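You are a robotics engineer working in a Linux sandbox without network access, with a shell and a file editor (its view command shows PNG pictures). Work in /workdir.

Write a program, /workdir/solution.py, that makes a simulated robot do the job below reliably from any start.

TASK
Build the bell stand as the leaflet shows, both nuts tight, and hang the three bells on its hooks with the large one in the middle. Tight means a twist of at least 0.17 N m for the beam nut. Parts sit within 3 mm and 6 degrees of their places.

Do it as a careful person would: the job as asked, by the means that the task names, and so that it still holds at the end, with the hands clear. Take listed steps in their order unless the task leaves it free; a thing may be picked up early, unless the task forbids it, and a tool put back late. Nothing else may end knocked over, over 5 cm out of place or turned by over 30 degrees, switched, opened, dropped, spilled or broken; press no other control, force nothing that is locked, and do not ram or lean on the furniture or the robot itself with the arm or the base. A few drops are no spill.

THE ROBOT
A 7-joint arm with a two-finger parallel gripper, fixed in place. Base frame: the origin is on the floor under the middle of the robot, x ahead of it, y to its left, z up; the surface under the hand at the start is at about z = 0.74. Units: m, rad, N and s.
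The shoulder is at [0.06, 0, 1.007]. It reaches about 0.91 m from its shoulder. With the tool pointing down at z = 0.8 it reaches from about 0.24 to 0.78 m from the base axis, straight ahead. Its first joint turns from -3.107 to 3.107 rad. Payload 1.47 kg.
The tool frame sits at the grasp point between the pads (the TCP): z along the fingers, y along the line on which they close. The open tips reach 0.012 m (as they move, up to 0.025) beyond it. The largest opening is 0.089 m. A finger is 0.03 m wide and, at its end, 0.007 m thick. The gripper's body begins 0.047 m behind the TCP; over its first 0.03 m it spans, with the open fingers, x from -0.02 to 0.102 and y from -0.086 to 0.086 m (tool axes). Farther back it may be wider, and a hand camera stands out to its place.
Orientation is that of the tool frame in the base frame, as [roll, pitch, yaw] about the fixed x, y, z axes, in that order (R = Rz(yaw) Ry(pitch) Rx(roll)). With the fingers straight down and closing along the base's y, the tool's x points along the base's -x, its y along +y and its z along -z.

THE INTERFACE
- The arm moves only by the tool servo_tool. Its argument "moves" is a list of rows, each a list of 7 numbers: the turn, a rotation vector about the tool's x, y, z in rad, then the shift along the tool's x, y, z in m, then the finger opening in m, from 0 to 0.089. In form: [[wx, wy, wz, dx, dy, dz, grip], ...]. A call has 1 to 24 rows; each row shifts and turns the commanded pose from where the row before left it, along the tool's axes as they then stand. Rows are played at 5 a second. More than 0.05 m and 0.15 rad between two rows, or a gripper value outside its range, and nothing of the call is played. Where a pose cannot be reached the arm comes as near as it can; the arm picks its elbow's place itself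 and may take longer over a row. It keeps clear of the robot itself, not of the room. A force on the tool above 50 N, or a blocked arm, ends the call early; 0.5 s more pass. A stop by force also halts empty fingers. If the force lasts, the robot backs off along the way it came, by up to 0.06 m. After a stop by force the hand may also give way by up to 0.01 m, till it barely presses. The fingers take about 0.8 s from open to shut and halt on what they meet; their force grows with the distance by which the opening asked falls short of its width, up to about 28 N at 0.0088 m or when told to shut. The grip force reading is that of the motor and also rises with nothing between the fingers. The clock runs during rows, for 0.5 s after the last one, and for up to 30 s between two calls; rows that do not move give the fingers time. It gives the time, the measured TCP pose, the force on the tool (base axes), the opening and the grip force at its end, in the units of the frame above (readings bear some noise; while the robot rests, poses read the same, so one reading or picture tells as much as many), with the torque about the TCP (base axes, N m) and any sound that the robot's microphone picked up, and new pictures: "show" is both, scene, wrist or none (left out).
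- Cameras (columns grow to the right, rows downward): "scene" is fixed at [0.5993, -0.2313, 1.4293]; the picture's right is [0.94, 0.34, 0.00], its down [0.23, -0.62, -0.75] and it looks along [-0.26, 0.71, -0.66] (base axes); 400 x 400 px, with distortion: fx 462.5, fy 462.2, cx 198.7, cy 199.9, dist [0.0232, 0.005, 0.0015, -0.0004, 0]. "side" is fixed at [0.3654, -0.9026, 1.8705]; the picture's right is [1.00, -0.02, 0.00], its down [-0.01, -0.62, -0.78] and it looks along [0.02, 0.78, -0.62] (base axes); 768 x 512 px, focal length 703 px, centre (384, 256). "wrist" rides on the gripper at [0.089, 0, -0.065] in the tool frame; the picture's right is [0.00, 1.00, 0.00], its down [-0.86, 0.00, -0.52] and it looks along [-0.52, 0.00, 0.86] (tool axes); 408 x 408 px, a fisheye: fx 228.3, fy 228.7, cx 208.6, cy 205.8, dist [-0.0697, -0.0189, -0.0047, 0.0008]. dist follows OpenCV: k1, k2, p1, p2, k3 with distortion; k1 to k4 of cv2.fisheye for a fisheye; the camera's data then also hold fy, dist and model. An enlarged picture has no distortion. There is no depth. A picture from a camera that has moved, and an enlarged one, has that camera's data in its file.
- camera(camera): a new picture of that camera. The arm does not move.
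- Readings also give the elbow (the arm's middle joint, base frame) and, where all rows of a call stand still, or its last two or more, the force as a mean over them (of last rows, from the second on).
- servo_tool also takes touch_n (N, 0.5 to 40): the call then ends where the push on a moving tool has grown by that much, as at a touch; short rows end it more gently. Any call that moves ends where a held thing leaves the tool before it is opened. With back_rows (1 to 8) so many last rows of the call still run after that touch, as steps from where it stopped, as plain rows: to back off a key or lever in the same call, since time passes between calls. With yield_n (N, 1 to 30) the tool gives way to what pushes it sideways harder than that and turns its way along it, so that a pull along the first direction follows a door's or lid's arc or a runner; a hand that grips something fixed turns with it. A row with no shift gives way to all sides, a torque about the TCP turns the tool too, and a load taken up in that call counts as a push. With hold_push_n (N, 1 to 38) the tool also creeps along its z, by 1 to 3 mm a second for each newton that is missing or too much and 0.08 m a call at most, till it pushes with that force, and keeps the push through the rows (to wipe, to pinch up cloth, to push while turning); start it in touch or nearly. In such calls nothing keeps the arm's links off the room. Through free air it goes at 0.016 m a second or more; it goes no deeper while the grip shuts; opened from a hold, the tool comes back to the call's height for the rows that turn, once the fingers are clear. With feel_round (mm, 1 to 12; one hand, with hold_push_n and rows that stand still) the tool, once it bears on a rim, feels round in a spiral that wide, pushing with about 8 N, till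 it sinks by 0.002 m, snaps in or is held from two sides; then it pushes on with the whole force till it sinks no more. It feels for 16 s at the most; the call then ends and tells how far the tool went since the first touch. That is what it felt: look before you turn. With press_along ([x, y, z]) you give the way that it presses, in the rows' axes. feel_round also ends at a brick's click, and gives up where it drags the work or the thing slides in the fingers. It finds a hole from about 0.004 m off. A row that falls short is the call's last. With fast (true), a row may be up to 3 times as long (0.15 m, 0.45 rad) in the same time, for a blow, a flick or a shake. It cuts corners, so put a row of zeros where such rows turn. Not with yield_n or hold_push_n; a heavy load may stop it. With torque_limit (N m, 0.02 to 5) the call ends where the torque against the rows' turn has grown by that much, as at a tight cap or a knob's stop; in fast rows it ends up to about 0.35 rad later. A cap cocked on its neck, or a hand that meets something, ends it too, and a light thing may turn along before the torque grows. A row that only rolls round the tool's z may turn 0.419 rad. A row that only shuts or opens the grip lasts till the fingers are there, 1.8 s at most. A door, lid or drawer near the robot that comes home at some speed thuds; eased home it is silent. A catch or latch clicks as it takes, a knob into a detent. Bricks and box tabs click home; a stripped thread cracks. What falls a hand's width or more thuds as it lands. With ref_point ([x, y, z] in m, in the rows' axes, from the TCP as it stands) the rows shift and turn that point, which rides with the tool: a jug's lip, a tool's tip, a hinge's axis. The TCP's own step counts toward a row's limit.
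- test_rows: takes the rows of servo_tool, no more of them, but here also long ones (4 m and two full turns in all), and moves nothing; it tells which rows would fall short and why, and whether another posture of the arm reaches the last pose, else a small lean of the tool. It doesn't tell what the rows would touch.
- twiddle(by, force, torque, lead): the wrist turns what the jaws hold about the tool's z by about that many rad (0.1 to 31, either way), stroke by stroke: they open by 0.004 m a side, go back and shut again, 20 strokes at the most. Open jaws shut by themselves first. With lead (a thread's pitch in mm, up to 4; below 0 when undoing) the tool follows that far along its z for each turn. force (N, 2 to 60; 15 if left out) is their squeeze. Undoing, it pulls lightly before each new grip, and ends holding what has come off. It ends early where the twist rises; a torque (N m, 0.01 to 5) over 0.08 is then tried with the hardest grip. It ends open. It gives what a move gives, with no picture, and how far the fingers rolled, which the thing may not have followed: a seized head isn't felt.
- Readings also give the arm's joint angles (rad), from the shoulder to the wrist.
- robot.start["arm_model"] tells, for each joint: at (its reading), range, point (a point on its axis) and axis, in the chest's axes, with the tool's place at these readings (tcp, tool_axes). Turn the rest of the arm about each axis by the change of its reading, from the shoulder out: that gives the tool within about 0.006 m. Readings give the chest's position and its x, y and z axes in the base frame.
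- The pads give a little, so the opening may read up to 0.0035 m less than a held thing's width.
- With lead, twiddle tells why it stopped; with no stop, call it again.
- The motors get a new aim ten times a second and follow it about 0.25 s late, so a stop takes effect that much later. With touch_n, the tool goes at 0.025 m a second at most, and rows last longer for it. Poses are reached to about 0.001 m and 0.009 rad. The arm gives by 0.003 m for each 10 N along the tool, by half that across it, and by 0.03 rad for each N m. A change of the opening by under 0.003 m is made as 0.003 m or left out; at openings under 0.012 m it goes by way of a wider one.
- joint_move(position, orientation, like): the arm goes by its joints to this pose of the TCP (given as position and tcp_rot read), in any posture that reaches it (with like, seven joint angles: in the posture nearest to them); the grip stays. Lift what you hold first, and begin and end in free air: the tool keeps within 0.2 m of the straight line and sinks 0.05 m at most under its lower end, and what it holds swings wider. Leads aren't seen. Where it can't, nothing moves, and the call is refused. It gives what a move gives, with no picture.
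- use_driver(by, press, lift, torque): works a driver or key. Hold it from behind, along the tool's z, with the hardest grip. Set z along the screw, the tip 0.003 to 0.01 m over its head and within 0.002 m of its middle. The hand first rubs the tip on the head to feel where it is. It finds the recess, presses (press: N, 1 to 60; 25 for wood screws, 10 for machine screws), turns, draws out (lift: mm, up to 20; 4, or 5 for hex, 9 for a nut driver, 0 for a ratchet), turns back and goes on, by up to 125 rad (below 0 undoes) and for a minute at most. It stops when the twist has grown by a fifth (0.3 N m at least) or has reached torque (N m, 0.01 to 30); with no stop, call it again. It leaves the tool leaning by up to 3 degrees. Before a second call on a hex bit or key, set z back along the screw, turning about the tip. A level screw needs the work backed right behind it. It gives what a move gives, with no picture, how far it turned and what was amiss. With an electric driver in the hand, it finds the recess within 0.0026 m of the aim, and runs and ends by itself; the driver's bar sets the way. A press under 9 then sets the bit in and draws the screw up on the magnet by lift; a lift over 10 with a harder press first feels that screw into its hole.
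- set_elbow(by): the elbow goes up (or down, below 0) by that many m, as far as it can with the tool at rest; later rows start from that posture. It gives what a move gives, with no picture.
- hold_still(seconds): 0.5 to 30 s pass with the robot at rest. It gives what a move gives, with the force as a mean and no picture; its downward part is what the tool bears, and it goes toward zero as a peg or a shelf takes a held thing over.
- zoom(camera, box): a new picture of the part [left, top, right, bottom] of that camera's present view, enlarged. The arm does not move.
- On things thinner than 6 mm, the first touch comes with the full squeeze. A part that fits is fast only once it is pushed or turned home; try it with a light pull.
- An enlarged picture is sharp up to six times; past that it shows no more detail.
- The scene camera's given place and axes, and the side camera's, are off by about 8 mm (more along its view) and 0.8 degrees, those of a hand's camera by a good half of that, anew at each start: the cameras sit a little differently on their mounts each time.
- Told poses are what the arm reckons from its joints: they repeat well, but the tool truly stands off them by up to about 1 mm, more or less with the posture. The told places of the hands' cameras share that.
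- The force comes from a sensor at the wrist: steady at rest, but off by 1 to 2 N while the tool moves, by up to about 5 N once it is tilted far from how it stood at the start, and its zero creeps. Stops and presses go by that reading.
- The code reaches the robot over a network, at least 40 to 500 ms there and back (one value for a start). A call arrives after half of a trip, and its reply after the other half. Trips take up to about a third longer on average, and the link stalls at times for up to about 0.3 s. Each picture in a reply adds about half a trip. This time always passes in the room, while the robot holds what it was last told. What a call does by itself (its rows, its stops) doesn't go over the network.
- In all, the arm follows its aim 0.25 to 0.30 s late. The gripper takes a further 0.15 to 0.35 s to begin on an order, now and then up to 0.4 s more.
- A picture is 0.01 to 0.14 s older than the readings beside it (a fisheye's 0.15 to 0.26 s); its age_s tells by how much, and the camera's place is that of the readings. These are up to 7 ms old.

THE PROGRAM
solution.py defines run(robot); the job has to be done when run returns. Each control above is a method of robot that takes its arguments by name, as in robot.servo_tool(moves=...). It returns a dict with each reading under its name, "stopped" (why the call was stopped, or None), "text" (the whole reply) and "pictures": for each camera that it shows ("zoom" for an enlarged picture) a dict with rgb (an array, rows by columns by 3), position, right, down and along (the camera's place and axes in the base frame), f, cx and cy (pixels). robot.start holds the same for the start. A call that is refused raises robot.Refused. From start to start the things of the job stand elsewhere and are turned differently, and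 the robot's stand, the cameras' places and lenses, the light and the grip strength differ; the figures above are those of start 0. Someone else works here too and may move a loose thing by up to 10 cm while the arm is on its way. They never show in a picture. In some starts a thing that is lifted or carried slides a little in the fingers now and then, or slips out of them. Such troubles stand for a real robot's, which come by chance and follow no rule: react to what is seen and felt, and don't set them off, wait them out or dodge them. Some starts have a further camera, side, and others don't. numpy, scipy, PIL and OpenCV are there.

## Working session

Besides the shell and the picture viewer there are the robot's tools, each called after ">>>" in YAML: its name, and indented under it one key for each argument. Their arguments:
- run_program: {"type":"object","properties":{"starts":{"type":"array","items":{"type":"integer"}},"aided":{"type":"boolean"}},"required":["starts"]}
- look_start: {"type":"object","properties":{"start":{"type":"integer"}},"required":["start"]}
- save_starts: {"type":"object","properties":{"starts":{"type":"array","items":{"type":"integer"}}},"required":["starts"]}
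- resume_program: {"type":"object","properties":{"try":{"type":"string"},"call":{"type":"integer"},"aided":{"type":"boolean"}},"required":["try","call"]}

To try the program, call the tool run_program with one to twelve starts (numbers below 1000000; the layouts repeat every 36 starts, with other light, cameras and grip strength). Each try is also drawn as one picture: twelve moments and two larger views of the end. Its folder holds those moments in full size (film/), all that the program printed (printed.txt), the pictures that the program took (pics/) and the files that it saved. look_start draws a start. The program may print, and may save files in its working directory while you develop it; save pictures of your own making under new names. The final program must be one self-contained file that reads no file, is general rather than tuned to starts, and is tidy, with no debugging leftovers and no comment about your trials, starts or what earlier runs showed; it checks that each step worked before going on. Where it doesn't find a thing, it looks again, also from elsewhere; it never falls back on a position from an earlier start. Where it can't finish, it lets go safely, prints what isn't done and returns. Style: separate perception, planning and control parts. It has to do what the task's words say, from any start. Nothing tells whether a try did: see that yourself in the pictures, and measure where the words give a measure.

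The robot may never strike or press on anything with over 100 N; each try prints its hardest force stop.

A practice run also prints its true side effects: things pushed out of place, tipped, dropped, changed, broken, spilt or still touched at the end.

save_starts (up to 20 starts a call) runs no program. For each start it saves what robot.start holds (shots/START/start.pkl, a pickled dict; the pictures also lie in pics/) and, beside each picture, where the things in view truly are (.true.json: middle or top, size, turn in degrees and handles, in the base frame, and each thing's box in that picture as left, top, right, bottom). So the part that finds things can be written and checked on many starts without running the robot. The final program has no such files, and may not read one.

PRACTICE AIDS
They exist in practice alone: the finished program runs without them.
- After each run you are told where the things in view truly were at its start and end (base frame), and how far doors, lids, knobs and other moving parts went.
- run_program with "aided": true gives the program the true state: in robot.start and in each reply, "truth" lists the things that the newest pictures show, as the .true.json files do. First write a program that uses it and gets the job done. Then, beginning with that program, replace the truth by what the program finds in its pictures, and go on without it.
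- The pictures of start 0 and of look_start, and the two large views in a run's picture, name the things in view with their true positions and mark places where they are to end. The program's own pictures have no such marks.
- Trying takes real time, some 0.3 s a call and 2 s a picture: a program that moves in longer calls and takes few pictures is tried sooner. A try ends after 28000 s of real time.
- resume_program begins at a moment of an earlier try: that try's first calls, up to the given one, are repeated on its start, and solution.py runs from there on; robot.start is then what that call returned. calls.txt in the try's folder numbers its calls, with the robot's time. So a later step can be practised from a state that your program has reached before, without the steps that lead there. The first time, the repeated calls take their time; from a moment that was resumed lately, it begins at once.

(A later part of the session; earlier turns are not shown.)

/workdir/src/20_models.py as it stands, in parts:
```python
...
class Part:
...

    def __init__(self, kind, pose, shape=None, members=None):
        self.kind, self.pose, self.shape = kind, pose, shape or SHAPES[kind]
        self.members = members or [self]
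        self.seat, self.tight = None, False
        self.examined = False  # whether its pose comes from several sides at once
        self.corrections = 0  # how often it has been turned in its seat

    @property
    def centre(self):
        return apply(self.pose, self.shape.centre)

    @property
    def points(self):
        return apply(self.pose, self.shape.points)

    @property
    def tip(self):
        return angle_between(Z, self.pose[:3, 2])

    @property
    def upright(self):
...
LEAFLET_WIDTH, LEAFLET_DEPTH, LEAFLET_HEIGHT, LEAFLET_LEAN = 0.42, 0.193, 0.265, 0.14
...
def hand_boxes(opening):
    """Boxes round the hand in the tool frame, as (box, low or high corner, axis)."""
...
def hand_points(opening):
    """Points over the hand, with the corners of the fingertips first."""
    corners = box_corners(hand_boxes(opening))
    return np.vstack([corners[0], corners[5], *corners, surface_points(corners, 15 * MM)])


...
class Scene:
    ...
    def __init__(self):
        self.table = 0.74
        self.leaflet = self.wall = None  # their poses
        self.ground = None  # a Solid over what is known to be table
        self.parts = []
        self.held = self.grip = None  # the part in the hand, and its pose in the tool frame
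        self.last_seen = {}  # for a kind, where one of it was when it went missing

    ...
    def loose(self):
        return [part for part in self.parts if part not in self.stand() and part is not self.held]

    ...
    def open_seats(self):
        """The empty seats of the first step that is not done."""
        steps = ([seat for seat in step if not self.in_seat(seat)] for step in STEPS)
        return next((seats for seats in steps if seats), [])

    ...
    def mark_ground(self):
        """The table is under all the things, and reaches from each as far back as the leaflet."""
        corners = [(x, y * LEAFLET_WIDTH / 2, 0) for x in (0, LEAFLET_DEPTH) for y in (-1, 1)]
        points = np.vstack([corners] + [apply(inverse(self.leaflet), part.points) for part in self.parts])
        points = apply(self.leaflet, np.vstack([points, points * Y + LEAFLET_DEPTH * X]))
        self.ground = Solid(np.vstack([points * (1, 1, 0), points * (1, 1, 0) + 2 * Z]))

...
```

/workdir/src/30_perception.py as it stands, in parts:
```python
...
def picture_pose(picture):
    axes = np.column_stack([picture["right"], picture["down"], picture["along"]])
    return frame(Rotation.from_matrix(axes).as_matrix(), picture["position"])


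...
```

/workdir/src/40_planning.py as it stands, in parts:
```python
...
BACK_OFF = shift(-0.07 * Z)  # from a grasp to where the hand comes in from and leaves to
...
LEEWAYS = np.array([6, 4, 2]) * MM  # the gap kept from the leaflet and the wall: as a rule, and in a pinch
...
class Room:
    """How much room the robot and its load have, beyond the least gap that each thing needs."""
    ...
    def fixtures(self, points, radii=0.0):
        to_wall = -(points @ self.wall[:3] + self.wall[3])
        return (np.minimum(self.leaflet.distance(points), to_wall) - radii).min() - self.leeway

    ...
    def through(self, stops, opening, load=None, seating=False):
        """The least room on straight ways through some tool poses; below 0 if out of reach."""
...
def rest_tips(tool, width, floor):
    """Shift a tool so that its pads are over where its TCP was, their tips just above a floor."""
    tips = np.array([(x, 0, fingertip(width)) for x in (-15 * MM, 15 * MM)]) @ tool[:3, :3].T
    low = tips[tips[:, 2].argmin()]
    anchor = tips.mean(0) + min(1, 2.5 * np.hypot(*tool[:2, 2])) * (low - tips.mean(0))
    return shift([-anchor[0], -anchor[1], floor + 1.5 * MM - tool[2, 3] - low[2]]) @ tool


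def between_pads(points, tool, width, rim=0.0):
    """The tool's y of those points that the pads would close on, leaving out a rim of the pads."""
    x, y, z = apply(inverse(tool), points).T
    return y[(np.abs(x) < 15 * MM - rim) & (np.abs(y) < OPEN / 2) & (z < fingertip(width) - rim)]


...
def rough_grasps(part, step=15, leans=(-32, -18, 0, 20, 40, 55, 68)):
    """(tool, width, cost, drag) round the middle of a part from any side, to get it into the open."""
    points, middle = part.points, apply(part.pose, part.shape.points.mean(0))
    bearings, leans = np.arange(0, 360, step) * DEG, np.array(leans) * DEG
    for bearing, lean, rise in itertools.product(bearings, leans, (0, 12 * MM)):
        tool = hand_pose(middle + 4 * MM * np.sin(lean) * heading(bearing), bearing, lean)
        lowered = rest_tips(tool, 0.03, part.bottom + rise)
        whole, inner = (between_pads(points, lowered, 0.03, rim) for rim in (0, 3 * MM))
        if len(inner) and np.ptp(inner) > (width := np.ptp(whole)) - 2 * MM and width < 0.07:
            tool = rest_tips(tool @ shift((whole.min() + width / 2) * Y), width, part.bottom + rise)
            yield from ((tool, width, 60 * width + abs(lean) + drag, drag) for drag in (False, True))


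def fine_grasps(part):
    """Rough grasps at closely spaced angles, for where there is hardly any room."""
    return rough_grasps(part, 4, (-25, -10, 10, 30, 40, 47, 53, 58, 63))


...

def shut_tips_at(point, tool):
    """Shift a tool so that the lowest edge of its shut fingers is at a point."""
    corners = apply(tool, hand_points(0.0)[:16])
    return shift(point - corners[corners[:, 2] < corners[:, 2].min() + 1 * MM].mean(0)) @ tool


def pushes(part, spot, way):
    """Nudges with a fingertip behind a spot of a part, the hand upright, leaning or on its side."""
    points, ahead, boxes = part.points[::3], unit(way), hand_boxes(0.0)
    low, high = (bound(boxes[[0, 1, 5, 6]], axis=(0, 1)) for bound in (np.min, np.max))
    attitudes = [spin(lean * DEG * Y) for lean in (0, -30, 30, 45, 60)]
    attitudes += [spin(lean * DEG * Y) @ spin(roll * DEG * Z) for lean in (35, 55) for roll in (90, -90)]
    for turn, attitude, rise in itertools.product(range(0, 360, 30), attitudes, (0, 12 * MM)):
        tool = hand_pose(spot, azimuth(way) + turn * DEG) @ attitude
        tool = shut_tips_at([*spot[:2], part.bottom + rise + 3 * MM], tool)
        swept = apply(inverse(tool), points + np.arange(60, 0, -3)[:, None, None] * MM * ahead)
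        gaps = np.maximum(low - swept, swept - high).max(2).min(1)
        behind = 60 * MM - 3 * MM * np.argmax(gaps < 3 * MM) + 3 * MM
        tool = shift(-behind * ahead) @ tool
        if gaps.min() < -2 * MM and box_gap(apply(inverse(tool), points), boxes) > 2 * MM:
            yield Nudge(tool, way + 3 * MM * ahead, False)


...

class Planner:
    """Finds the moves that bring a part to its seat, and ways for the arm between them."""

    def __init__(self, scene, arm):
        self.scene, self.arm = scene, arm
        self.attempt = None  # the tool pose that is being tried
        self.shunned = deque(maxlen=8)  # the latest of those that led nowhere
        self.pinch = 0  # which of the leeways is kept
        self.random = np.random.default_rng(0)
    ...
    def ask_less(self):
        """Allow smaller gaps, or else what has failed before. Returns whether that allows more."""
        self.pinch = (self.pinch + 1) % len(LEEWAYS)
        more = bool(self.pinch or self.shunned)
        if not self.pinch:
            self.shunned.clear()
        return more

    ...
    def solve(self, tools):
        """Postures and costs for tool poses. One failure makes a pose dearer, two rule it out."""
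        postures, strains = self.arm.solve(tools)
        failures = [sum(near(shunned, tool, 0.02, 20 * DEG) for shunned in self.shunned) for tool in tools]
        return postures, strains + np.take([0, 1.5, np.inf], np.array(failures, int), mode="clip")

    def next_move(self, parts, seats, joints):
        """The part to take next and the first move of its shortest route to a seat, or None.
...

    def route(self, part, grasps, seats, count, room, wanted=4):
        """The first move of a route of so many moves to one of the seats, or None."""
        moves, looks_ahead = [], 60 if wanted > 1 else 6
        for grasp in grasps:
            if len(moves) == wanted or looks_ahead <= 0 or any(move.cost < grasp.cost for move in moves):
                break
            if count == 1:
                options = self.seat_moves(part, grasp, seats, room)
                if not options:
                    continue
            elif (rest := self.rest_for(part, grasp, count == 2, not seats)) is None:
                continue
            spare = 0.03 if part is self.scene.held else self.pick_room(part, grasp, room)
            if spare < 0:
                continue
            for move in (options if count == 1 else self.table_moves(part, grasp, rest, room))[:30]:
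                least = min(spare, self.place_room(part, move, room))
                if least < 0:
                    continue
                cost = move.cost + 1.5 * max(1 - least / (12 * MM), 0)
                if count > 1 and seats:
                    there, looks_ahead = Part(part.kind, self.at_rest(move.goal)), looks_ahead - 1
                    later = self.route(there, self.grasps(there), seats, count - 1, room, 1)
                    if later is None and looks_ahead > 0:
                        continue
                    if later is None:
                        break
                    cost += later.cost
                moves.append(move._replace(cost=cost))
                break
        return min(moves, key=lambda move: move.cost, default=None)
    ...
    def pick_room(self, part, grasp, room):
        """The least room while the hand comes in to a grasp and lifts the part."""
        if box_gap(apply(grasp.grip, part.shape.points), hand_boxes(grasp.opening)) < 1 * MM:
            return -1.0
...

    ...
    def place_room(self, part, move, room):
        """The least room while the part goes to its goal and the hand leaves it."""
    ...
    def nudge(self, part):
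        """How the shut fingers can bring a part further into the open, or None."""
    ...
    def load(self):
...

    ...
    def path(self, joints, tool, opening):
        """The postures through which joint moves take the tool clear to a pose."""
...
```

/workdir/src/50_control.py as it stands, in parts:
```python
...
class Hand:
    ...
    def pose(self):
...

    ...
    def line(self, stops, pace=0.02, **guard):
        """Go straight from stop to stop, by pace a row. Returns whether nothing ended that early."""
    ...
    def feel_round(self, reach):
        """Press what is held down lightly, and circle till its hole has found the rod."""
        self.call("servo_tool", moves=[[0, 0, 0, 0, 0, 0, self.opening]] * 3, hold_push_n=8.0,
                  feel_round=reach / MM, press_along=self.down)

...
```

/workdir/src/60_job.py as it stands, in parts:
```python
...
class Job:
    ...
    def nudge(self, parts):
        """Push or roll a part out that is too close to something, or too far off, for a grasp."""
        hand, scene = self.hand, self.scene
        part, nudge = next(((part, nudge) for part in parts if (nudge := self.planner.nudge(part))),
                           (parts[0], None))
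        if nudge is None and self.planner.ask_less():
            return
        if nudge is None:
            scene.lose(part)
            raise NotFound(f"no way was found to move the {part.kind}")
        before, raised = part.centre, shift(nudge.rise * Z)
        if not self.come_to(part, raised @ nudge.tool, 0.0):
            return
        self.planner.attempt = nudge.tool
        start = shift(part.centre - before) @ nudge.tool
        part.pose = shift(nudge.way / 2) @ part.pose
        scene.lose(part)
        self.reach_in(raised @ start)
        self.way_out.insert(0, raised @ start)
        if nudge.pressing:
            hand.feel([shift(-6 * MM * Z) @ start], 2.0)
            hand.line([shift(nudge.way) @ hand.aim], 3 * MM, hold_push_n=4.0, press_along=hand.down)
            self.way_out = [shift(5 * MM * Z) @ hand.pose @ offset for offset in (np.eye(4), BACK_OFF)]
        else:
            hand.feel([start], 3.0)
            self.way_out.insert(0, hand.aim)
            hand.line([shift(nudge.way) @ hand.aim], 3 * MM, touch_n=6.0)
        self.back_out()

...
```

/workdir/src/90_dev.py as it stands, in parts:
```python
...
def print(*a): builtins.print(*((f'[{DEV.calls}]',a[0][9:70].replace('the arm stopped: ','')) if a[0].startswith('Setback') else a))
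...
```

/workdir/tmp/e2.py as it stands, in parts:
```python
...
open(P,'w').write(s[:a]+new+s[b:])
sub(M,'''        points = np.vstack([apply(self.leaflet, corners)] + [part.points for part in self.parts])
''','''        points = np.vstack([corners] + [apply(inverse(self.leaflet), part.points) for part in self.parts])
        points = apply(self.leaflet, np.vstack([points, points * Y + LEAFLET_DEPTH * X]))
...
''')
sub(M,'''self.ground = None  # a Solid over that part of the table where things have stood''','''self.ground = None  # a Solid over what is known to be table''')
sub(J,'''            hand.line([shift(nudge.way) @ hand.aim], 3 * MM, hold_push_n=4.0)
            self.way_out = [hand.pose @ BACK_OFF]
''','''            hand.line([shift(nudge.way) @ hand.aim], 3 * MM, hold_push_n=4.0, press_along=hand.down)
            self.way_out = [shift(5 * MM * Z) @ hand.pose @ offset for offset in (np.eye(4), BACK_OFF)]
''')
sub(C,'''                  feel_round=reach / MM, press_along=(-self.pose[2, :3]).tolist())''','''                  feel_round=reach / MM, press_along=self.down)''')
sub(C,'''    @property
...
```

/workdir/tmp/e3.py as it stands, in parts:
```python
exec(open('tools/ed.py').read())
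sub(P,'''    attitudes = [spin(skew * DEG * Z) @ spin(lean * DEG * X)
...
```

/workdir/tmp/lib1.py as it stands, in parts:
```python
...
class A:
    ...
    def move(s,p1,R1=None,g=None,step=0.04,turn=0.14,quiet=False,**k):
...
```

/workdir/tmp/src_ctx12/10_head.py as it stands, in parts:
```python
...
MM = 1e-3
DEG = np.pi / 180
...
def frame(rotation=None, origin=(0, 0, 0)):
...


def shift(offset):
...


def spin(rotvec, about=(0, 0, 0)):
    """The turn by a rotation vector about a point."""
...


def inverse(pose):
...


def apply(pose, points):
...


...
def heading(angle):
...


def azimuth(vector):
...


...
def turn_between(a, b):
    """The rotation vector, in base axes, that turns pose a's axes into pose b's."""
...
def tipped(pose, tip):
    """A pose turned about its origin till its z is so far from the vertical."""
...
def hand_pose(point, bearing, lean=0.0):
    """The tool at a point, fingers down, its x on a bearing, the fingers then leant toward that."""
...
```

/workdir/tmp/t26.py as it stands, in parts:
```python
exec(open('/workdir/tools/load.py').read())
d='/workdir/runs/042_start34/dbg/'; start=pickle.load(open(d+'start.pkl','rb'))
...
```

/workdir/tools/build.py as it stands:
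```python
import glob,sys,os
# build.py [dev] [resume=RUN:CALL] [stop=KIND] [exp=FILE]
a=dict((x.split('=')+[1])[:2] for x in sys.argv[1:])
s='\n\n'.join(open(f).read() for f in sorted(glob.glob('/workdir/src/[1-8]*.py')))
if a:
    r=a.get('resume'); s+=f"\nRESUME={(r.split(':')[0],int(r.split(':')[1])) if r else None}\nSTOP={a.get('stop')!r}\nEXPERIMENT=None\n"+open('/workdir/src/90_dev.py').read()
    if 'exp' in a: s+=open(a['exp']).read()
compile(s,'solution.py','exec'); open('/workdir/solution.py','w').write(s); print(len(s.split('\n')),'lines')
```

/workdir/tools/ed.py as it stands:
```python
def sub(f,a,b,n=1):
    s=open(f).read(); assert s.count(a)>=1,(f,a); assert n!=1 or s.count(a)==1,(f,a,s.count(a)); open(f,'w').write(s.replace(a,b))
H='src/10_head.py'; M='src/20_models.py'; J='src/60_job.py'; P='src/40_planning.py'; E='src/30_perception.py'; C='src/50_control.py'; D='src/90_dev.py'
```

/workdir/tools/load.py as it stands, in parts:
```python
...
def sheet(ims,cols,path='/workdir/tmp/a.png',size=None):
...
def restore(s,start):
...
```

```bash
cd /workdir; export OPENBLAS_NUM_THREADS=1; cat > tmp/t27.py <<'E'
exec(open('/workdir/tools/load.py').read())
out=pickle.load(open('runs/045_start70/knuckle.pkl','rb')); ims=[]
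OFF=np.array([float(a) for a in sys.argv[1:3]] or [0,0])
for pic,tool,w in out:
    P=picture_pose(pic); y,z=np.meshgrid(np.arange(-100,100,.4),np.arange(-140,40,.4))
    pts=apply(inverse(P)@tool,np.dstack([0*y,y+OFF[0],z+OFF[1]])*MM); uv=(pts[...,:2]/pts[...,2:]*pic['f']+(pic['cx']-.5,pic['cy']-.5)).astype(np.float32)
    im=cv2.remap(np.asarray(pic['rgb'])[...,::-1].copy(),uv,None,cv2.INTER_CUBIC); im=(255*(im/255)**.55).astype(np.uint8)
    for (x0,y0,z0),(x1,y1,z1) in hand_boxes(w)[:12]/MM: cv2.rectangle(im,(int((y0+100)/.4),int((z0+140)/.4)),(int((y1+100)/.4),int((z1+140)/.4)),(0,255,0),1)
    cv2.putText(im,f'{w*1e3:.1f}',(5,20),0,.6,(0,0,255),2); ims.append(im)
sheet(ims,3)
E
python3 tmp/t27.py
```

```text
(no output)
```

View /workdir/tmp/a.png

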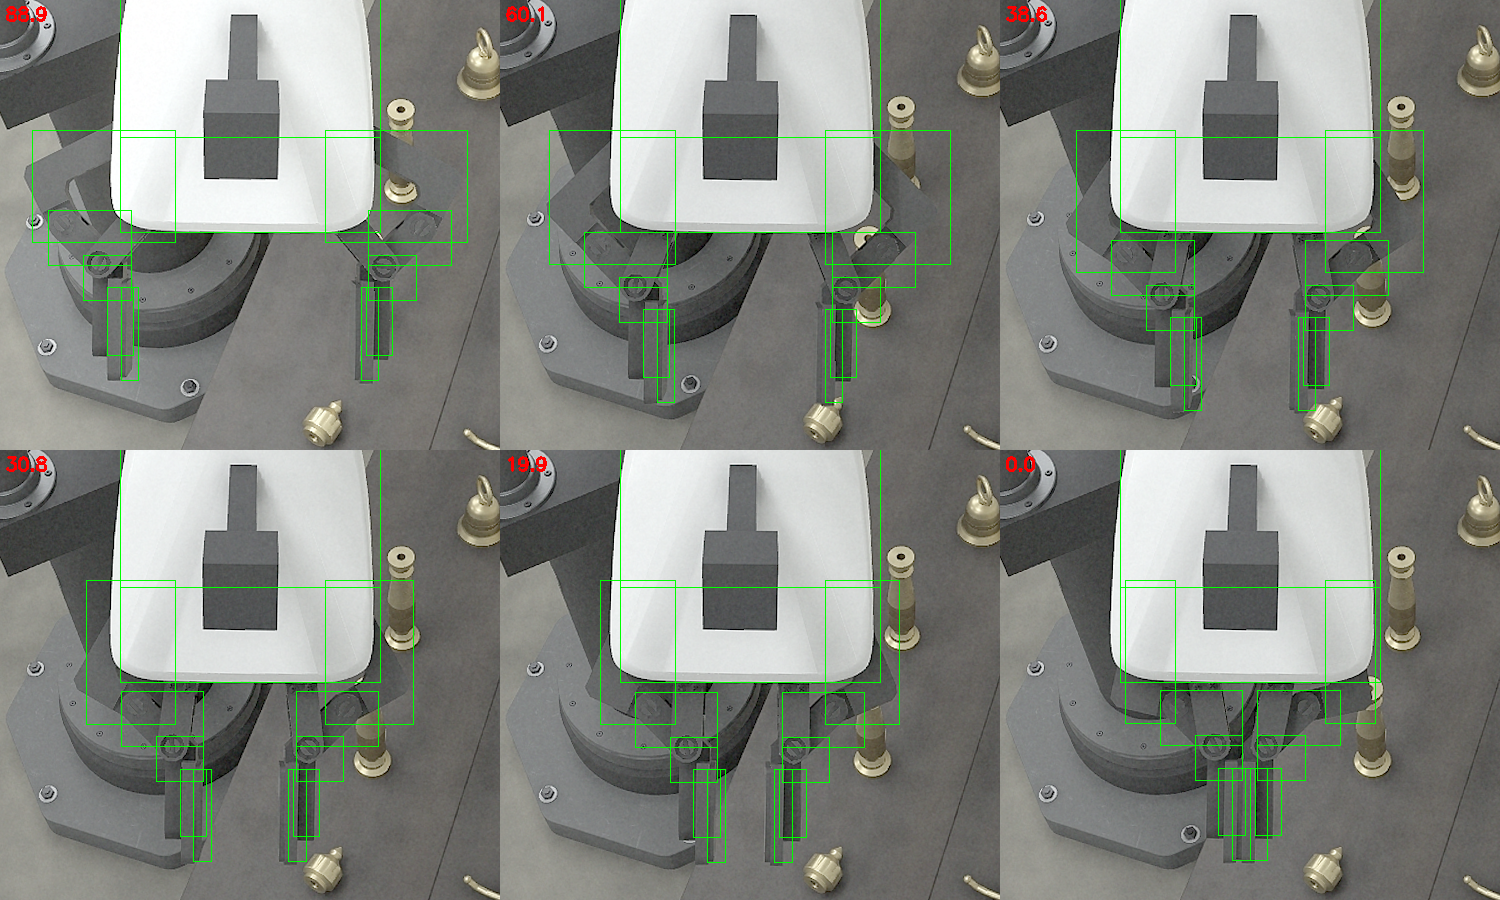

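```bash
cd /workdir; export OPENBLAS_NUM_THREADS=1; cat > tmp/e4.py <<'E'
exec(open('tools/ed.py').read())
s=open(P).read(); old=open('tmp/src_ctx12/40_planning.py').read()
a=s.index('def shut_tips_at('); b=s.index('class Planner:')
open(P,'w').write(s[:a]+old[old.index('def pushes('):old.index('class Planner:')]+s[b:])
sub(M,'''        points = np.vstack([corners] + [apply(inverse(self.leaflet), part.points) for part in self.parts])
        points = apply(self.leaflet, np.vstack([points, points * Y + LEAFLET_DEPTH * X]))
''','''        points = np.vstack([apply(self.leaflet, corners)] + [part.points for part in self.parts])
''')
sub(M,'''        """The table is under all the things, and reaches from each as far back as the leaflet."""
''','')
sub(M,'''self.ground = None  # a Solid over what is known to be table''','''self.ground = None  # a Solid over that part of the table where things have stood''')
sub(J,'''            hand.line([shift(nudge.way) @ hand.aim], 3 * MM, hold_push_n=4.0, press_along=hand.down)
            self.way_out = [shift(5 * MM * Z) @ hand.pose @ offset for offset in (np.eye(4), BACK_OFF)]
''','''            hand.line([shift(nudge.way) @ hand.aim], 3 * MM, hold_push_n=4.0)
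            self.way_out = [hand.pose @ BACK_OFF]
''')
sub(C,'''                  feel_round=reach / MM, press_along=self.down)''','''                  feel_round=reach / MM, press_along=(-self.pose[2, :3]).tolist())''')
sub(C,'''    @property
    def down(self):
        """The way down, in the tool's axes."""
        return (-self.pose[2, :3]).tolist()

''','')
E
python3 tmp/e4.py; diff -r tmp/src_ctx12 src | head -150
cat > tmp/t28.py <<'E'
exec(open('/workdir/tools/load.py').read())
d='/workdir/runs/044_start70/dbg/'; start=pickle.load(open(d+'start.pkl','rb'))
s=pickle.load(open(d+f'state_0251.pkl','rb')); sc,cam=restore(s,start); arm=cam.arm
nut=[p for p in sc.loose() if p.kind=='nut' and p.centre[1]>.8][0]
nut.pose=tipped(nut.pose,93*DEG); nut.pose=shift(np.array([.273,.821,0])-nut.centre*(1,1,0)+(sc.table-nut.bottom)*Z)@nut.pose
t=[t for t in start['truth'] if 'leaflet' in t['name']]
sc.leaflet=frame(None,[.448,.604,sc.table])@spin(45*DEG*Z)@shift(-.0965*X)
print(apply(inverse(sc.leaflet),nut.centre),np.degrees(azimuth(nut.pose[:3,2])))
room=Room(sc,arm,nut,0.0); points, middle = nut.points, apply(nut.pose, nut.shape.points.mean(0))
for depth in (4,0,-3,-6):
  print('depth',depth)
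  for lean in (50,54,58,61,64,67):
    row=[]
    for b in range(26,44,2):
        tool=hand_pose(middle+depth*MM*np.sin(lean*DEG)*heading(b*DEG),b*DEG,lean*DEG); lowered=rest_tips(tool,.03,nut.bottom)
        whole, inner = (between_pads(points, lowered, 0.03, rim) for rim in (0, 3 * MM)); width=np.ptp(whole)
        tool = rest_tips(tool @ shift((whole.min() + width / 2) * Y), width, nut.bottom); op=round(width+.006,3)
        q,st=arm.solve([tool])
        if st[0]==np.inf: row.append('       .       '); continue
        row.append('%2.0f/%2.0f %3.0f %3.0f %.2f'%(width*1e3,np.ptp(inner)*1e3,room.fixtures(apply(tool,hand_points(op)))*1e3,room.through([tool@BACK_OFF,tool],op)*1e3,q[0,3]))
    print(lean,'|'.join(row))
E
python3 tmp/t28.py
```

```text
diff -r tmp/src_ctx12/20_models.py src/20_models.py
122a123,127
>     def encloses(self, points, depth):
>         """Whether any of some points lies so deep inside the shape."""
>         points = points[np.linalg.norm(points - self.centre, axis=1) < self.radius]
>         return any((Solid(piece * MM).distance(points) < -depth).any() for piece in self.pieces)
> 
diff -r tmp/src_ctx12/30_perception.py src/30_perception.py
504a505
>     solid = np.vstack([other.points for other in sceneries[0].parts if other.kind != "base"] + [-Z])
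515c516,517
<                 and (others.query(points)[0] < 2 * MM).mean() < 0.25):
---
>                 and (others.query(points)[0] < 2 * MM).mean() < 0.25
>                 and not shape.encloses(apply(inverse(pose), solid), 4 * MM)):
diff -r tmp/src_ctx12/40_planning.py src/40_planning.py
12a13
> LEEWAYS = np.array([6, 4, 2]) * MM  # the gap kept from the leaflet and the wall: as a rule, and in a pinch
54,55c55,57
<     def __init__(self, scene, arm, without=None):
<         self.arm, self.table, self.leaflet = arm, scene.table, leaflet_solid(scene.leaflet)
---
>     def __init__(self, scene, arm, without=None, leeway=LEEWAYS[0]):
>         self.arm, self.leeway = arm, leeway
>         self.table, self.leaflet = scene.table, leaflet_solid(scene.leaflet)
88c90
<         return (np.minimum(self.leaflet.distance(points), to_wall) - radii).min() - 6 * MM
---
>         return (np.minimum(self.leaflet.distance(points), to_wall) - radii).min() - self.leeway
159c161,163
<                 yield rest_tips(tool, 5 * MM, part.bottom), 5 * MM, 2 + lean + 10 * abs(x), True
---
>                 tool = rest_tips(tool, 5 * MM, part.bottom)
>                 if box_gap(apply(inverse(tool), part.points), hand_boxes(0.02)) > 4 * MM:  # off the crest
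>                     yield tool, 5 * MM, 2 + lean + 10 * abs(x), True
205c209
< def rough_grasps(part):
---
> def rough_grasps(part, step=15, leans=(-32, -18, 0, 20, 40, 55, 68)):
207,209c211,213
<     points, leans = part.points, np.array([-32, -18, 0, 20, 40, 55, 68]) * DEG
<     middle = apply(part.pose, part.shape.points.mean(0))
<     for bearing, lean, rise in itertools.product(np.arange(0, 360, 15) * DEG, leans, (0, 12 * MM)):
---
>     points, middle = part.points, apply(part.pose, part.shape.points.mean(0))
>     bearings, leans = np.arange(0, 360, step) * DEG, np.array(leans) * DEG
>     for bearing, lean, rise in itertools.product(bearings, leans, (0, 12 * MM)):
217a222,226
> def fine_grasps(part):
>     """Rough grasps at closely spaced angles, for where there is hardly any room."""
>     return rough_grasps(part, 4, (-25, -10, 10, 30, 40, 47, 53, 58, 63))
> 
> 
269a279
>         self.pinch = 0  # which of the leeways is kept
271a282,292
>     def room(self, without=None):
>         return Room(self.scene, self.arm, without, LEEWAYS[self.pinch])
> 
>     def ask_less(self):
>         """Allow smaller gaps, or else what has failed before. Returns whether that allows more."""
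>         self.pinch = (self.pinch + 1) % len(LEEWAYS)
>         more = bool(self.pinch or self.shunned)
>         if not self.pinch:
>             self.shunned.clear()
>         return more
> 
284c305,311
<         """The part to take next and the first move of its shortest route to a seat, or None."""
---
>         """The part to take next and the first move of its shortest route to a seat, or None.
> 
>         Parts near the stand are taken sooner, which clears the way for the others.
>         """
>         def effort(part, move):
>             return move.cost + 10 * np.linalg.norm(part.centre - self.scene.first("base").centre)
> 
288,289d314
<                 room = Room(self.scene, self.arm, part)
<                 grasps = self.grasps(part, joints)
291,292c316
<                 move = self.route(part, grasps, fitting, count, room)
<                 if move:
---
>                 if move := self.route(part, self.grasps(part, joints), fitting, count, self.room(part)):
295c319
<                 return min(found, key=lambda entry: entry[1].cost)
---
>                 return min(found, key=lambda entry: effort(*entry))
297,298c321,323
<             grasps = self.grasps(part, joints) + self.grasps(part, joints, rough_grasps)
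<             if move := self.route(part, grasps, [], 3, Room(self.scene, self.arm, part)):
---
>             family = fine_grasps if self.pinch else rough_grasps
>             grasps = self.grasps(part, joints) + self.grasps(part, joints, family)
>             if move := self.route(part, grasps, [], 3, self.room(part)):
304c329
<         part, room = self.scene.held, Room(self.scene, self.arm)
---
>         part, room = self.scene.held, self.room()
317c342,343
<         grasps = [Grasp(inverse(tool) @ part.pose, width, round(width + 14 * MM, 3), cost + strain, drag)
---
>         play = 2 * (LEEWAYS[self.pinch] + 1 * MM)
>         grasps = [Grasp(inverse(tool) @ part.pose, width, round(width + play, 3), cost + strain, drag)
488c514
<         room, with_part = Room(self.scene, self.arm, part), Room(self.scene, self.arm)
---
>         room, with_part = self.room(part), self.room()
507c533
<         room = Room(self.scene, self.arm, part)
---
>         room = self.room(part)
517c543
<         scene, room = self.scene, Room(self.scene, self.arm)
---
>         scene, room = self.scene, self.room()
540c566
<         scene, room, load = self.scene, Room(self.scene, self.arm), self.load()
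---
>         scene, room, load = self.scene, self.room(), self.load()
612c638
<         room, load, goal = Room(self.scene, self.arm), self.load(), postures[0]
---
>         room, load, goal = self.room(), self.load(), postures[0]
diff -r tmp/src_ctx12/60_job.py src/60_job.py
181c181
<             return planner.shunned.clear() if planner.shunned else self.nudge(parts)
---
>             return self.nudge(parts)
185c185
<                 and planner.pick_room(part, grasp, Room(scene, self.arm, part)) > -1 * MM):
---
>                 and planner.pick_room(part, grasp, planner.room(part)) > -1 * MM):
209a210,211
>         if nudge is None and self.planner.ask_less():
>             return
256c258
<         self.way_out = [hand.aim @ BACK_OFF]
---
>         self.way_out, self.planner.pinch = [hand.aim @ BACK_OFF], 0
322c324
<                 and self.planner.place_room(part, self.move, Room(self.scene, self.arm)) > -1 * MM)
---
>                 and self.planner.place_room(part, self.move, self.planner.room()) > -1 * MM)
diff -r tmp/src_ctx12/90_dev.py src/90_dev.py
95c95
<         if r is None: dlog('PLAN none',f'{time.process_time()-t:.1f}s'); return r
---
>         if r is None: dlog('PLAN none',self.pinch,f'{time.process_time()-t:.1f}s'); return r
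[0.1262 0.2772 0.0123] 61.58901418411618
depth 4
50        .       |       .       |       .       |       .       |       .       |       .       |       .       |27/27   1 -11 0.66|27/27   0  -6 0.71
54        .       |       .       |       .       |       .       |       .       |27/27   4  -0 0.60|27/27   3  -7 0.67|27/27   2 -13 0.73|27/27   0  -7 0.77
58        .       |       .       |       .       |       .       |       .       |27/27   5   1 0.67|27/27   3  -6 0.73|27/27   2 -12 0.77|27/27   1  -7 0.81
61        .       |       .       |       .       |       .       |27/27   7   7 0.63|27/27   5   3 0.70|27/27   4  -4 0.75|27/27   2 -11 0.80|27/27   1  -5 0.83
64        .       |       .       |       .       |       .       |27/27   7   7 0.65|27/27   5   5 0.72|27/27   4  -1 0.78|27/27   2  -8 0.82|27/27   1  -3 0.86
67        .       |       .       |       .       |       .       |27/27   7  -5 0.67|27/27   6  -5 0.74|27/27   4  -5 0.79|27/27   2  -5 0.84|27/27   1  -5 0.87
depth 0
50        .       |       .       |       .       |       .       |       .       |       .       |27/27   3  -4 0.64|27/27   2 -10 0.70|27/27   0  -4 0.74
54        .       |       .       |       .       |       .       |       .       |27/27   5   2 0.65|27/27   3  -5 0.71|27/27   2 -11 0.76|27/27   1  -5 0.80
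58        .       |       .       |       .       |       .       |27/27   7   7 0.63|27/27   5   3 0.70|27/27   4  -4 0.76|27/27   2 -10 0.80|27/27   1  -4 0.84
61        .       |       .       |       .       |       .       |27/27   7   7 0.67|27/27   6   5 0.73|27/27   4  -2 0.79|27/27   2  -8 0.83|27/27   1  -3 0.86
64        .       |       .       |       .       |27/27  10  10 0.60|27/27   8   8 0.69|27/27   6   6 0.76|27/27   4   2 0.81|27/27   3  -5 0.85|27/27   1 -12 0.88
67        .       |       .       |       .       |27/27  10  -5 0.62|27/27   8  -5 0.71|27/27   6  -5 0.77|27/27   5  -5 0.83|27/27   3  -5 0.87|27/27   1  -5 0.90
depth -3
50        .       |       .       |       .       |       .       |       .       |       .       |27/27   3  -3 0.67|27/27   2  -9 0.72|27/27   1  -3 0.77
54        .       |       .       |       .       |       .       |       .       |27/27   5   3 0.67|27/27   4  -3 0.73|27/27   2 -10 0.78|27/27   1  -4 0.82
58        .       |       .       |       .       |       .       |27/27   7   7 0.66|27/27   6   5 0.73|27/27   4  -2 0.78|27/27   2  -8 0.82|27/27   1  -3 0.86
61        .       |       .       |       .       |27/27  10  10 0.61|27/27   8   8 0.69|27/27   6   6 0.76|27/27   4   0 0.81|27/27   3  -6 0.85|27/26   1 -13 0.88
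64        .       |       .       |       .       |27/27  10  10 0.63|27/27   8   8 0.72|27/27   6   6 0.78|27/26   5   3 0.83|27/26   3  -3 0.87|27/26   1 -10 0.90
67        .       |       .       |       .       |27/27  11  -5 0.65|27/27   9  -5 0.73|27/26   7  -5 0.80|27/26   5  -5 0.85|27/26   3  -5 0.89|27/26   1  -5 0.92
depth -6
50        .       |       .       |       .       |       .       |       .       |27/27   5   4 0.62|27/27   3  -2 0.69|27/27   2  -8 0.75|27/27   1 -13 0.79
54        .       |       .       |       .       |       .       |27/27   7   7 0.63|27/27   5   4 0.70|27/27   4  -2 0.76|27/27   2  -8 0.80|27/26   1  -2 0.84
58        .       |       .       |       .       |       .       |27/27   8   8 0.69|27/26   6   6 0.75|27/26   4  -0 0.80|27/26   3  -7 0.84|27/26   1 -13 0.88
61        .       |       .       |       .       |27/25  10  10 0.64|27/25   8   8 0.72|27/25   6   6 0.78|27/25   5   2 0.83|27/26   3  -5 0.87|27/26   1 -11 0.90
64        .       |       .       |       .       |27/25  11  11 0.66|27/25   9   9 0.74|27/25   7   7 0.80|27/25   5   5 0.85|27/24   3  -1 0.89|26/24   1  -8 0.93
67        .       |       .       |       .       |27/25  12  -5 0.68|27/24   9  -5 0.76|27/24   7  -5 0.82|26/24   5  -5 0.87|26/24   3  -5 0.91|26/24   2  -5 0.95
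```

```bash
cd /workdir; export OPENBLAS_NUM_THREADS=1; cat > tmp/e5.py <<'E'
exec(open('tools/ed.py').read())
sub(P,'''LEEWAYS = np.array([6, 4, 2]) * MM  # the gap kept from the leaflet and the wall: as a rule, and in a pinch
''','''# The gap kept from the leaflet and the wall, how much wider than a part the fingers open round it,
# how many moves are compared, and how much the room that they leave counts.
Standard = namedtuple("Standard", "leeway play choices caution")
AS_A_RULE, IN_A_PINCH = Standard(6 * MM, 14 * MM, 4, 1.5), Standard(2 * MM, 6 * MM, 30, 15.0)
''')
sub(P,"without=None, leeway=LEEWAYS[0]):","without=None, leeway=AS_A_RULE.leeway):")
sub(P,'''def rough_grasps(part, step=15, leans=(-32, -18, 0, 20, 40, 55, 68)):''','''def rough_grasps(part, step=15, leans=(-32, -18, 0, 20, 40, 55, 68), depth=4 * MM, drags=(False, True)):''')
sub(P,"middle + 4 * MM * np.sin(lean) * heading(bearing)","middle + depth * np.sin(lean) * heading(bearing)")
sub(P,"drag, drag) for drag in (False, True))","drag, drag) for drag in drags)")
sub(P,'''def fine_grasps(part):
    """Rough grasps at closely spaced angles, for where there is hardly any room."""
    return rough_grasps(part, 4, (-25, -10, 10, 30, 40, 47, 53, 58, 63))
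''','''def fine_grasps(part):
    """Shallow grasps at closely spaced angles, to drag a part from where there is hardly any room."""
    return rough_grasps(part, 2, (-25, -10, 10, 30, 45, 53, 59, 64), -2 * MM, [True])
''')
sub(P,'''        self.pinch = 0  # which of the leeways is kept
''','''        self.standard = AS_A_RULE
''')
sub(P,"without, LEEWAYS[self.pinch])","without, self.standard.leeway)")
sub(P,'''        self.pinch = (self.pinch + 1) % len(LEEWAYS)
        more = bool(self.pinch or self.shunned)
        if not self.pinch:
            self.shunned.clear()
        return more
''','''        if self.standard is AS_A_RULE:
            self.standard = IN_A_PINCH
            return True
        self.standard, more = AS_A_RULE, bool(self.shunned)
        self.shunned.clear()
        return more
''')
sub(P,'''            family = fine_grasps if self.pinch else rough_grasps
            grasps = self.grasps(part, joints) + self.grasps(part, joints, family)
            if move := self.route(part, grasps, [], 3, self.room(part)):
''','''            families = [None, rough_grasps] + [fine_grasps] * (self.standard is IN_A_PINCH)
            grasps = [grasp for family in families for grasp in self.grasps(part, joints, family)]
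            if move := self.route(part, grasps, [], 3, self.room(part)):
''')
sub(P,'''        play = 2 * (LEEWAYS[self.pinch] + 1 * MM)
''','''        play = self.standard.play
''')
sub(P,'''    def route(self, part, grasps, seats, count, room, wanted=4):
        """The first move of a route of so many moves to one of the seats, or None."""
        moves, looks_ahead = [], 60 if wanted > 1 else 6
''','''    def route(self, part, grasps, seats, count, room, any_will_do=False):
        """The first move of a route of so many moves to one of the seats, or None."""
        moves, (wanted, looks_ahead) = [], (1, 6) if any_will_do else (self.standard.choices, 60)
''')
sub(P,"cost = move.cost + 1.5 * max(1 - least / (12 * MM), 0)","cost = move.cost + self.standard.caution * max(1 - least / (12 * MM), 0)")
sub(P,"seats, count - 1, room, 1)","seats, count - 1, room, True)")
sub(J,"self.way_out, self.planner.pinch = [hand.aim @ BACK_OFF], 0","self.way_out, self.planner.standard = [hand.aim @ BACK_OFF], AS_A_RULE")
sub(D,"self.pinch,","self.standard.leeway,")
E
python3 tmp/e5.py
cat > tmp/t26.py <<'E'
exec(open('/workdir/tools/load.py').read())
d='/workdir/runs/044_start70/dbg/'; start=pickle.load(open(d+'start.pkl','rb'))
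def chain(sc,arm,p,joints,true):
    out=[]
    for k in range(6):
        pl=Planner(sc,arm)
        while True:
            t=time.time(); m=pl.next_move([p],sc.open_seats(),joints); pin=pl.standard is IN_A_PINCH
            if m:
                mv=m[1]; tool=p.pose@inverse(mv.grasp.grip); q=arm.solve([tool])[0][0]
                try: path=len(pl.path(joints,tool@BACK_OFF,mv.grasp.opening))
                except NoWay: path='NOPATH'
                est=sc.leaflet; r=pl.pick_room(p,mv.grasp,pl.room(p)); sc.leaflet=true; rr=Room(sc,arm,p,0.0); r2=pl.pick_room(p,mv.grasp,rr); r3=pl.place_room(p,mv,rr); sc.leaflet=est
                out.append(f"pinch {pin} GRASP drag={mv.grasp.drag} w {mv.grasp.width*1e3:.0f} lean {np.degrees(np.arccos(-tool[2,2])):.0f} az {np.degrees(azimuth(tool[:3,2])):.0f} room {r*1e3:.1f} true {r2*1e3:.1f} {r3*1e3:.1f} q4 {q[3]:.2f} path {path} to {((mv.goal-p.pose)[:2,3]*1e3).round()} turn {np.degrees(turn_between(p.pose,mv.goal)[2]):.0f} {time.time()-t:.0f}s"); return out
            n=pl.nudge(p)
            if n:
                out.append(f'pinch {pin} {"roll" if n.pressing else "push"} {(n.way[:2]*1e3).round()}')
                p.pose=shift(n.way/2 if n.pressing else n.way*.9)@p.pose; break
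            if not pl.ask_less(): return out+['NONE']
    return out
if __name__=='__main__':
  for tip,dx,dy,dyaw,ly,la in [(123,0,0,0,0,0),(93,0,0,0,0,0),(93,0,0,0,5,0),(93,0,0,0,-5,0),(93,0,0,0,4,1),(93,0,0,0,-4,-1),(93,.002,.002,0,3,0),(93,.003,-.003,0,0,0),(93,.005,-.005,-5,0,0),(93,0,0,45,0,0),(93,0,0,90,0,0),(93,0,0,180,0,0),(93,.01,.01,0,0,0)]:
    s=pickle.load(open(d+f'state_0251.pkl','rb')); sc,cam=restore(s,start); arm=cam.arm
    true=frame(None,[.448,.604,sc.table])@spin(45*DEG*Z)@shift(-.0965*X); sc.leaflet=true@shift(ly*MM*Y)@spin(la*DEG*Z)
    nut=[p for p in sc.loose() if p.kind=='nut' and p.centre[1]>.8][0]
    nut.pose=spin(dyaw*DEG*Z)@tipped(nut.pose,tip*DEG); nut.pose=shift(np.array([.273+dx,.821+dy,0])-nut.centre*(1,1,0)+(sc.table-nut.bottom)*Z)@nut.pose
    print(tip,dx,dy,dyaw,ly,la,*chain(sc,arm,nut,s['joints'],true),flush=True)
E
timeout 560 python3 tmp/t26.py
```

```text
123 0 0 0 0 0 pinch True GRASP drag=True w 27 lean 64 az 32 room 8.2 true 10.2 13.1 q4 0.61 path 2 to [-155. -170.] turn -30 2s
93 0 0 0 0 0 pinch True GRASP drag=True w 27 lean 64 az 32 room 7.9 true 9.9 12.8 q4 0.62 path 2 to [-156. -169.] turn -30 2s
93 0 0 0 5 0 pinch True GRASP drag=True w 27 lean 64 az 32 room 2.9 true 9.9 12.8 q4 0.62 path 2 to [-156. -169.] turn -30 2s
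93 0 0 0 -5 0 pinch True GRASP drag=True w 27 lean 64 az 32 room 12.9 true 9.9 12.8 q4 0.62 path 2 to [-156. -169.] turn -30 2s
93 0 0 0 4 1 pinch True GRASP drag=True w 27 lean 64 az 32 room 2.7 true 9.9 12.8 q4 0.62 path 2 to [-156. -169.] turn -30 2s
93 0 0 0 -4 -1 pinch True GRASP drag=True w 27 lean 64 az 32 room 13.0 true 9.9 12.8 q4 0.62 path 2 to [-156. -169.] turn -30 2s
93 0.002 0.002 0 3 0 pinch True GRASP drag=True w 27 lean 64 az 34 room 3.0 true 8.0 10.9 q4 0.67 path 2 to [-104.  -72.] turn -15 2s
93 0.003 -0.003 0 0 0 pinch True GRASP drag=True w 27 lean 64 az 32 room 3.7 true 5.7 8.5 q4 0.67 path 2 to [-104.  -72.] turn -15 2s
93 0.005 -0.005 -5 0 0 pinch True GRASP drag=True w 27 lean 64 az 30 room 3.3 true 5.3 8.1 q4 0.61 path 2 to [-103.  -72.] turn -15 2s
93 0 0 45 0 0 NONE
93 0 0 90 0 0 pinch True GRASP drag=True w 34 lean 64 az 34 room 1.9 true 3.9 6.7 q4 0.60 path 2 to [-103.  -79.] turn -15 1s
93 0 0 180 0 0 pinch True GRASP drag=True w 27 lean 64 az 36 room 6.3 true 6.3 6.5 q4 0.60 path 2 to [-144. -181.] turn -30 1s
93 0.01 0.01 0 0 0 NONE
```

```bash
cd /workdir; python3 tools/build.py dev resume=044_start70:251
```

```text
2874 lines
```

>>> resume_program:
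  try: "044_start70"
  call: 251
  aided: true

```text
start 70: the program ran to its end; ended at 2638 s after 965 calls; force stops 0; side effects: none; picture: runs/046_start70/film.png
truly, at the start (base frame, m): bell stand base middle [0.293, 0.53, 0.813], turned -47.0 degrees; hook beam middle [0.038, 0.736, 0.762], turned -33.0 degrees; brass pillar middle [0.129, 0.484, 0.792], turned -54.0 degrees; brass pillar middle [0.057, 0.573, 0.792], turned -110.0 degrees; small bell middle [0.44, 0.399, 0.77], turned 145.0 degrees; large bell middle [0.335, 0.343, 0.775], turned -7.0 degrees; small bell middle [0.238, 0.418, 0.77], turned -83.0 degrees; beam nut middle [-0.01, 0.637, 0.752], turned -30.0 degrees; beam nut middle [0.273, 0.821, 0.752], turned 62.0 degrees
truly, at the end (base frame, m): bell stand base middle [0.293, 0.53, 0.813], turned -47.0 degrees; hook beam middle [0.282, 0.519, 0.889], turned -47.0 degrees; brass pillar middle [0.339, 0.493, 0.804], turned -169.0 degrees; brass pillar middle [0.229, 0.599, 0.816], turned -97.0 degrees; small bell middle [0.311, 0.471, 0.846], turned 133.0 degrees; large bell middle [0.273, 0.511, 0.841], turned -47.0 degrees; small bell middle [0.236, 0.552, 0.847], turned -47.0 degrees; beam nut middle [0.358, 0.46, 0.893], turned -96.0 degrees; beam nut middle [0.228, 0.599, 0.894], turned -175.0 degrees; bell stand leaflet middle [0.448, 0.604, 0.873], turned -45.0 degrees
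nudge None
[282] stopped in row 4: the held thing left the to
[315] ex nut 0.97 [202, 80, 13] 88
[412] ex base 0.74 [0, 1, 92] 0
[428] stopped in row 11: the held thing left the t
[461] ex nut 0.95 [207, 22, 13] 90
[585] ex base 0.66 [0, 2, 92] 0
[599] stopped in row 7: the held thing left the to
[633] ex nut 0.94 [221, 114, 10] 123
[671] stopped in row 4: the held thing left the to
[705] ex nut 0.96 [219, 46, 10] 124
[827] ex base 0.73 [0, 1, 92] 0
[893] ex base 0.73 [0, 1, 92] 0
[1081] ex base 0.83 [0, 8, 92] 0
[1082] the first nut is not in its place.
[1114] ex nut 0.37 [-21, -7, 31] 13
The stand is built and the bells hang.
```

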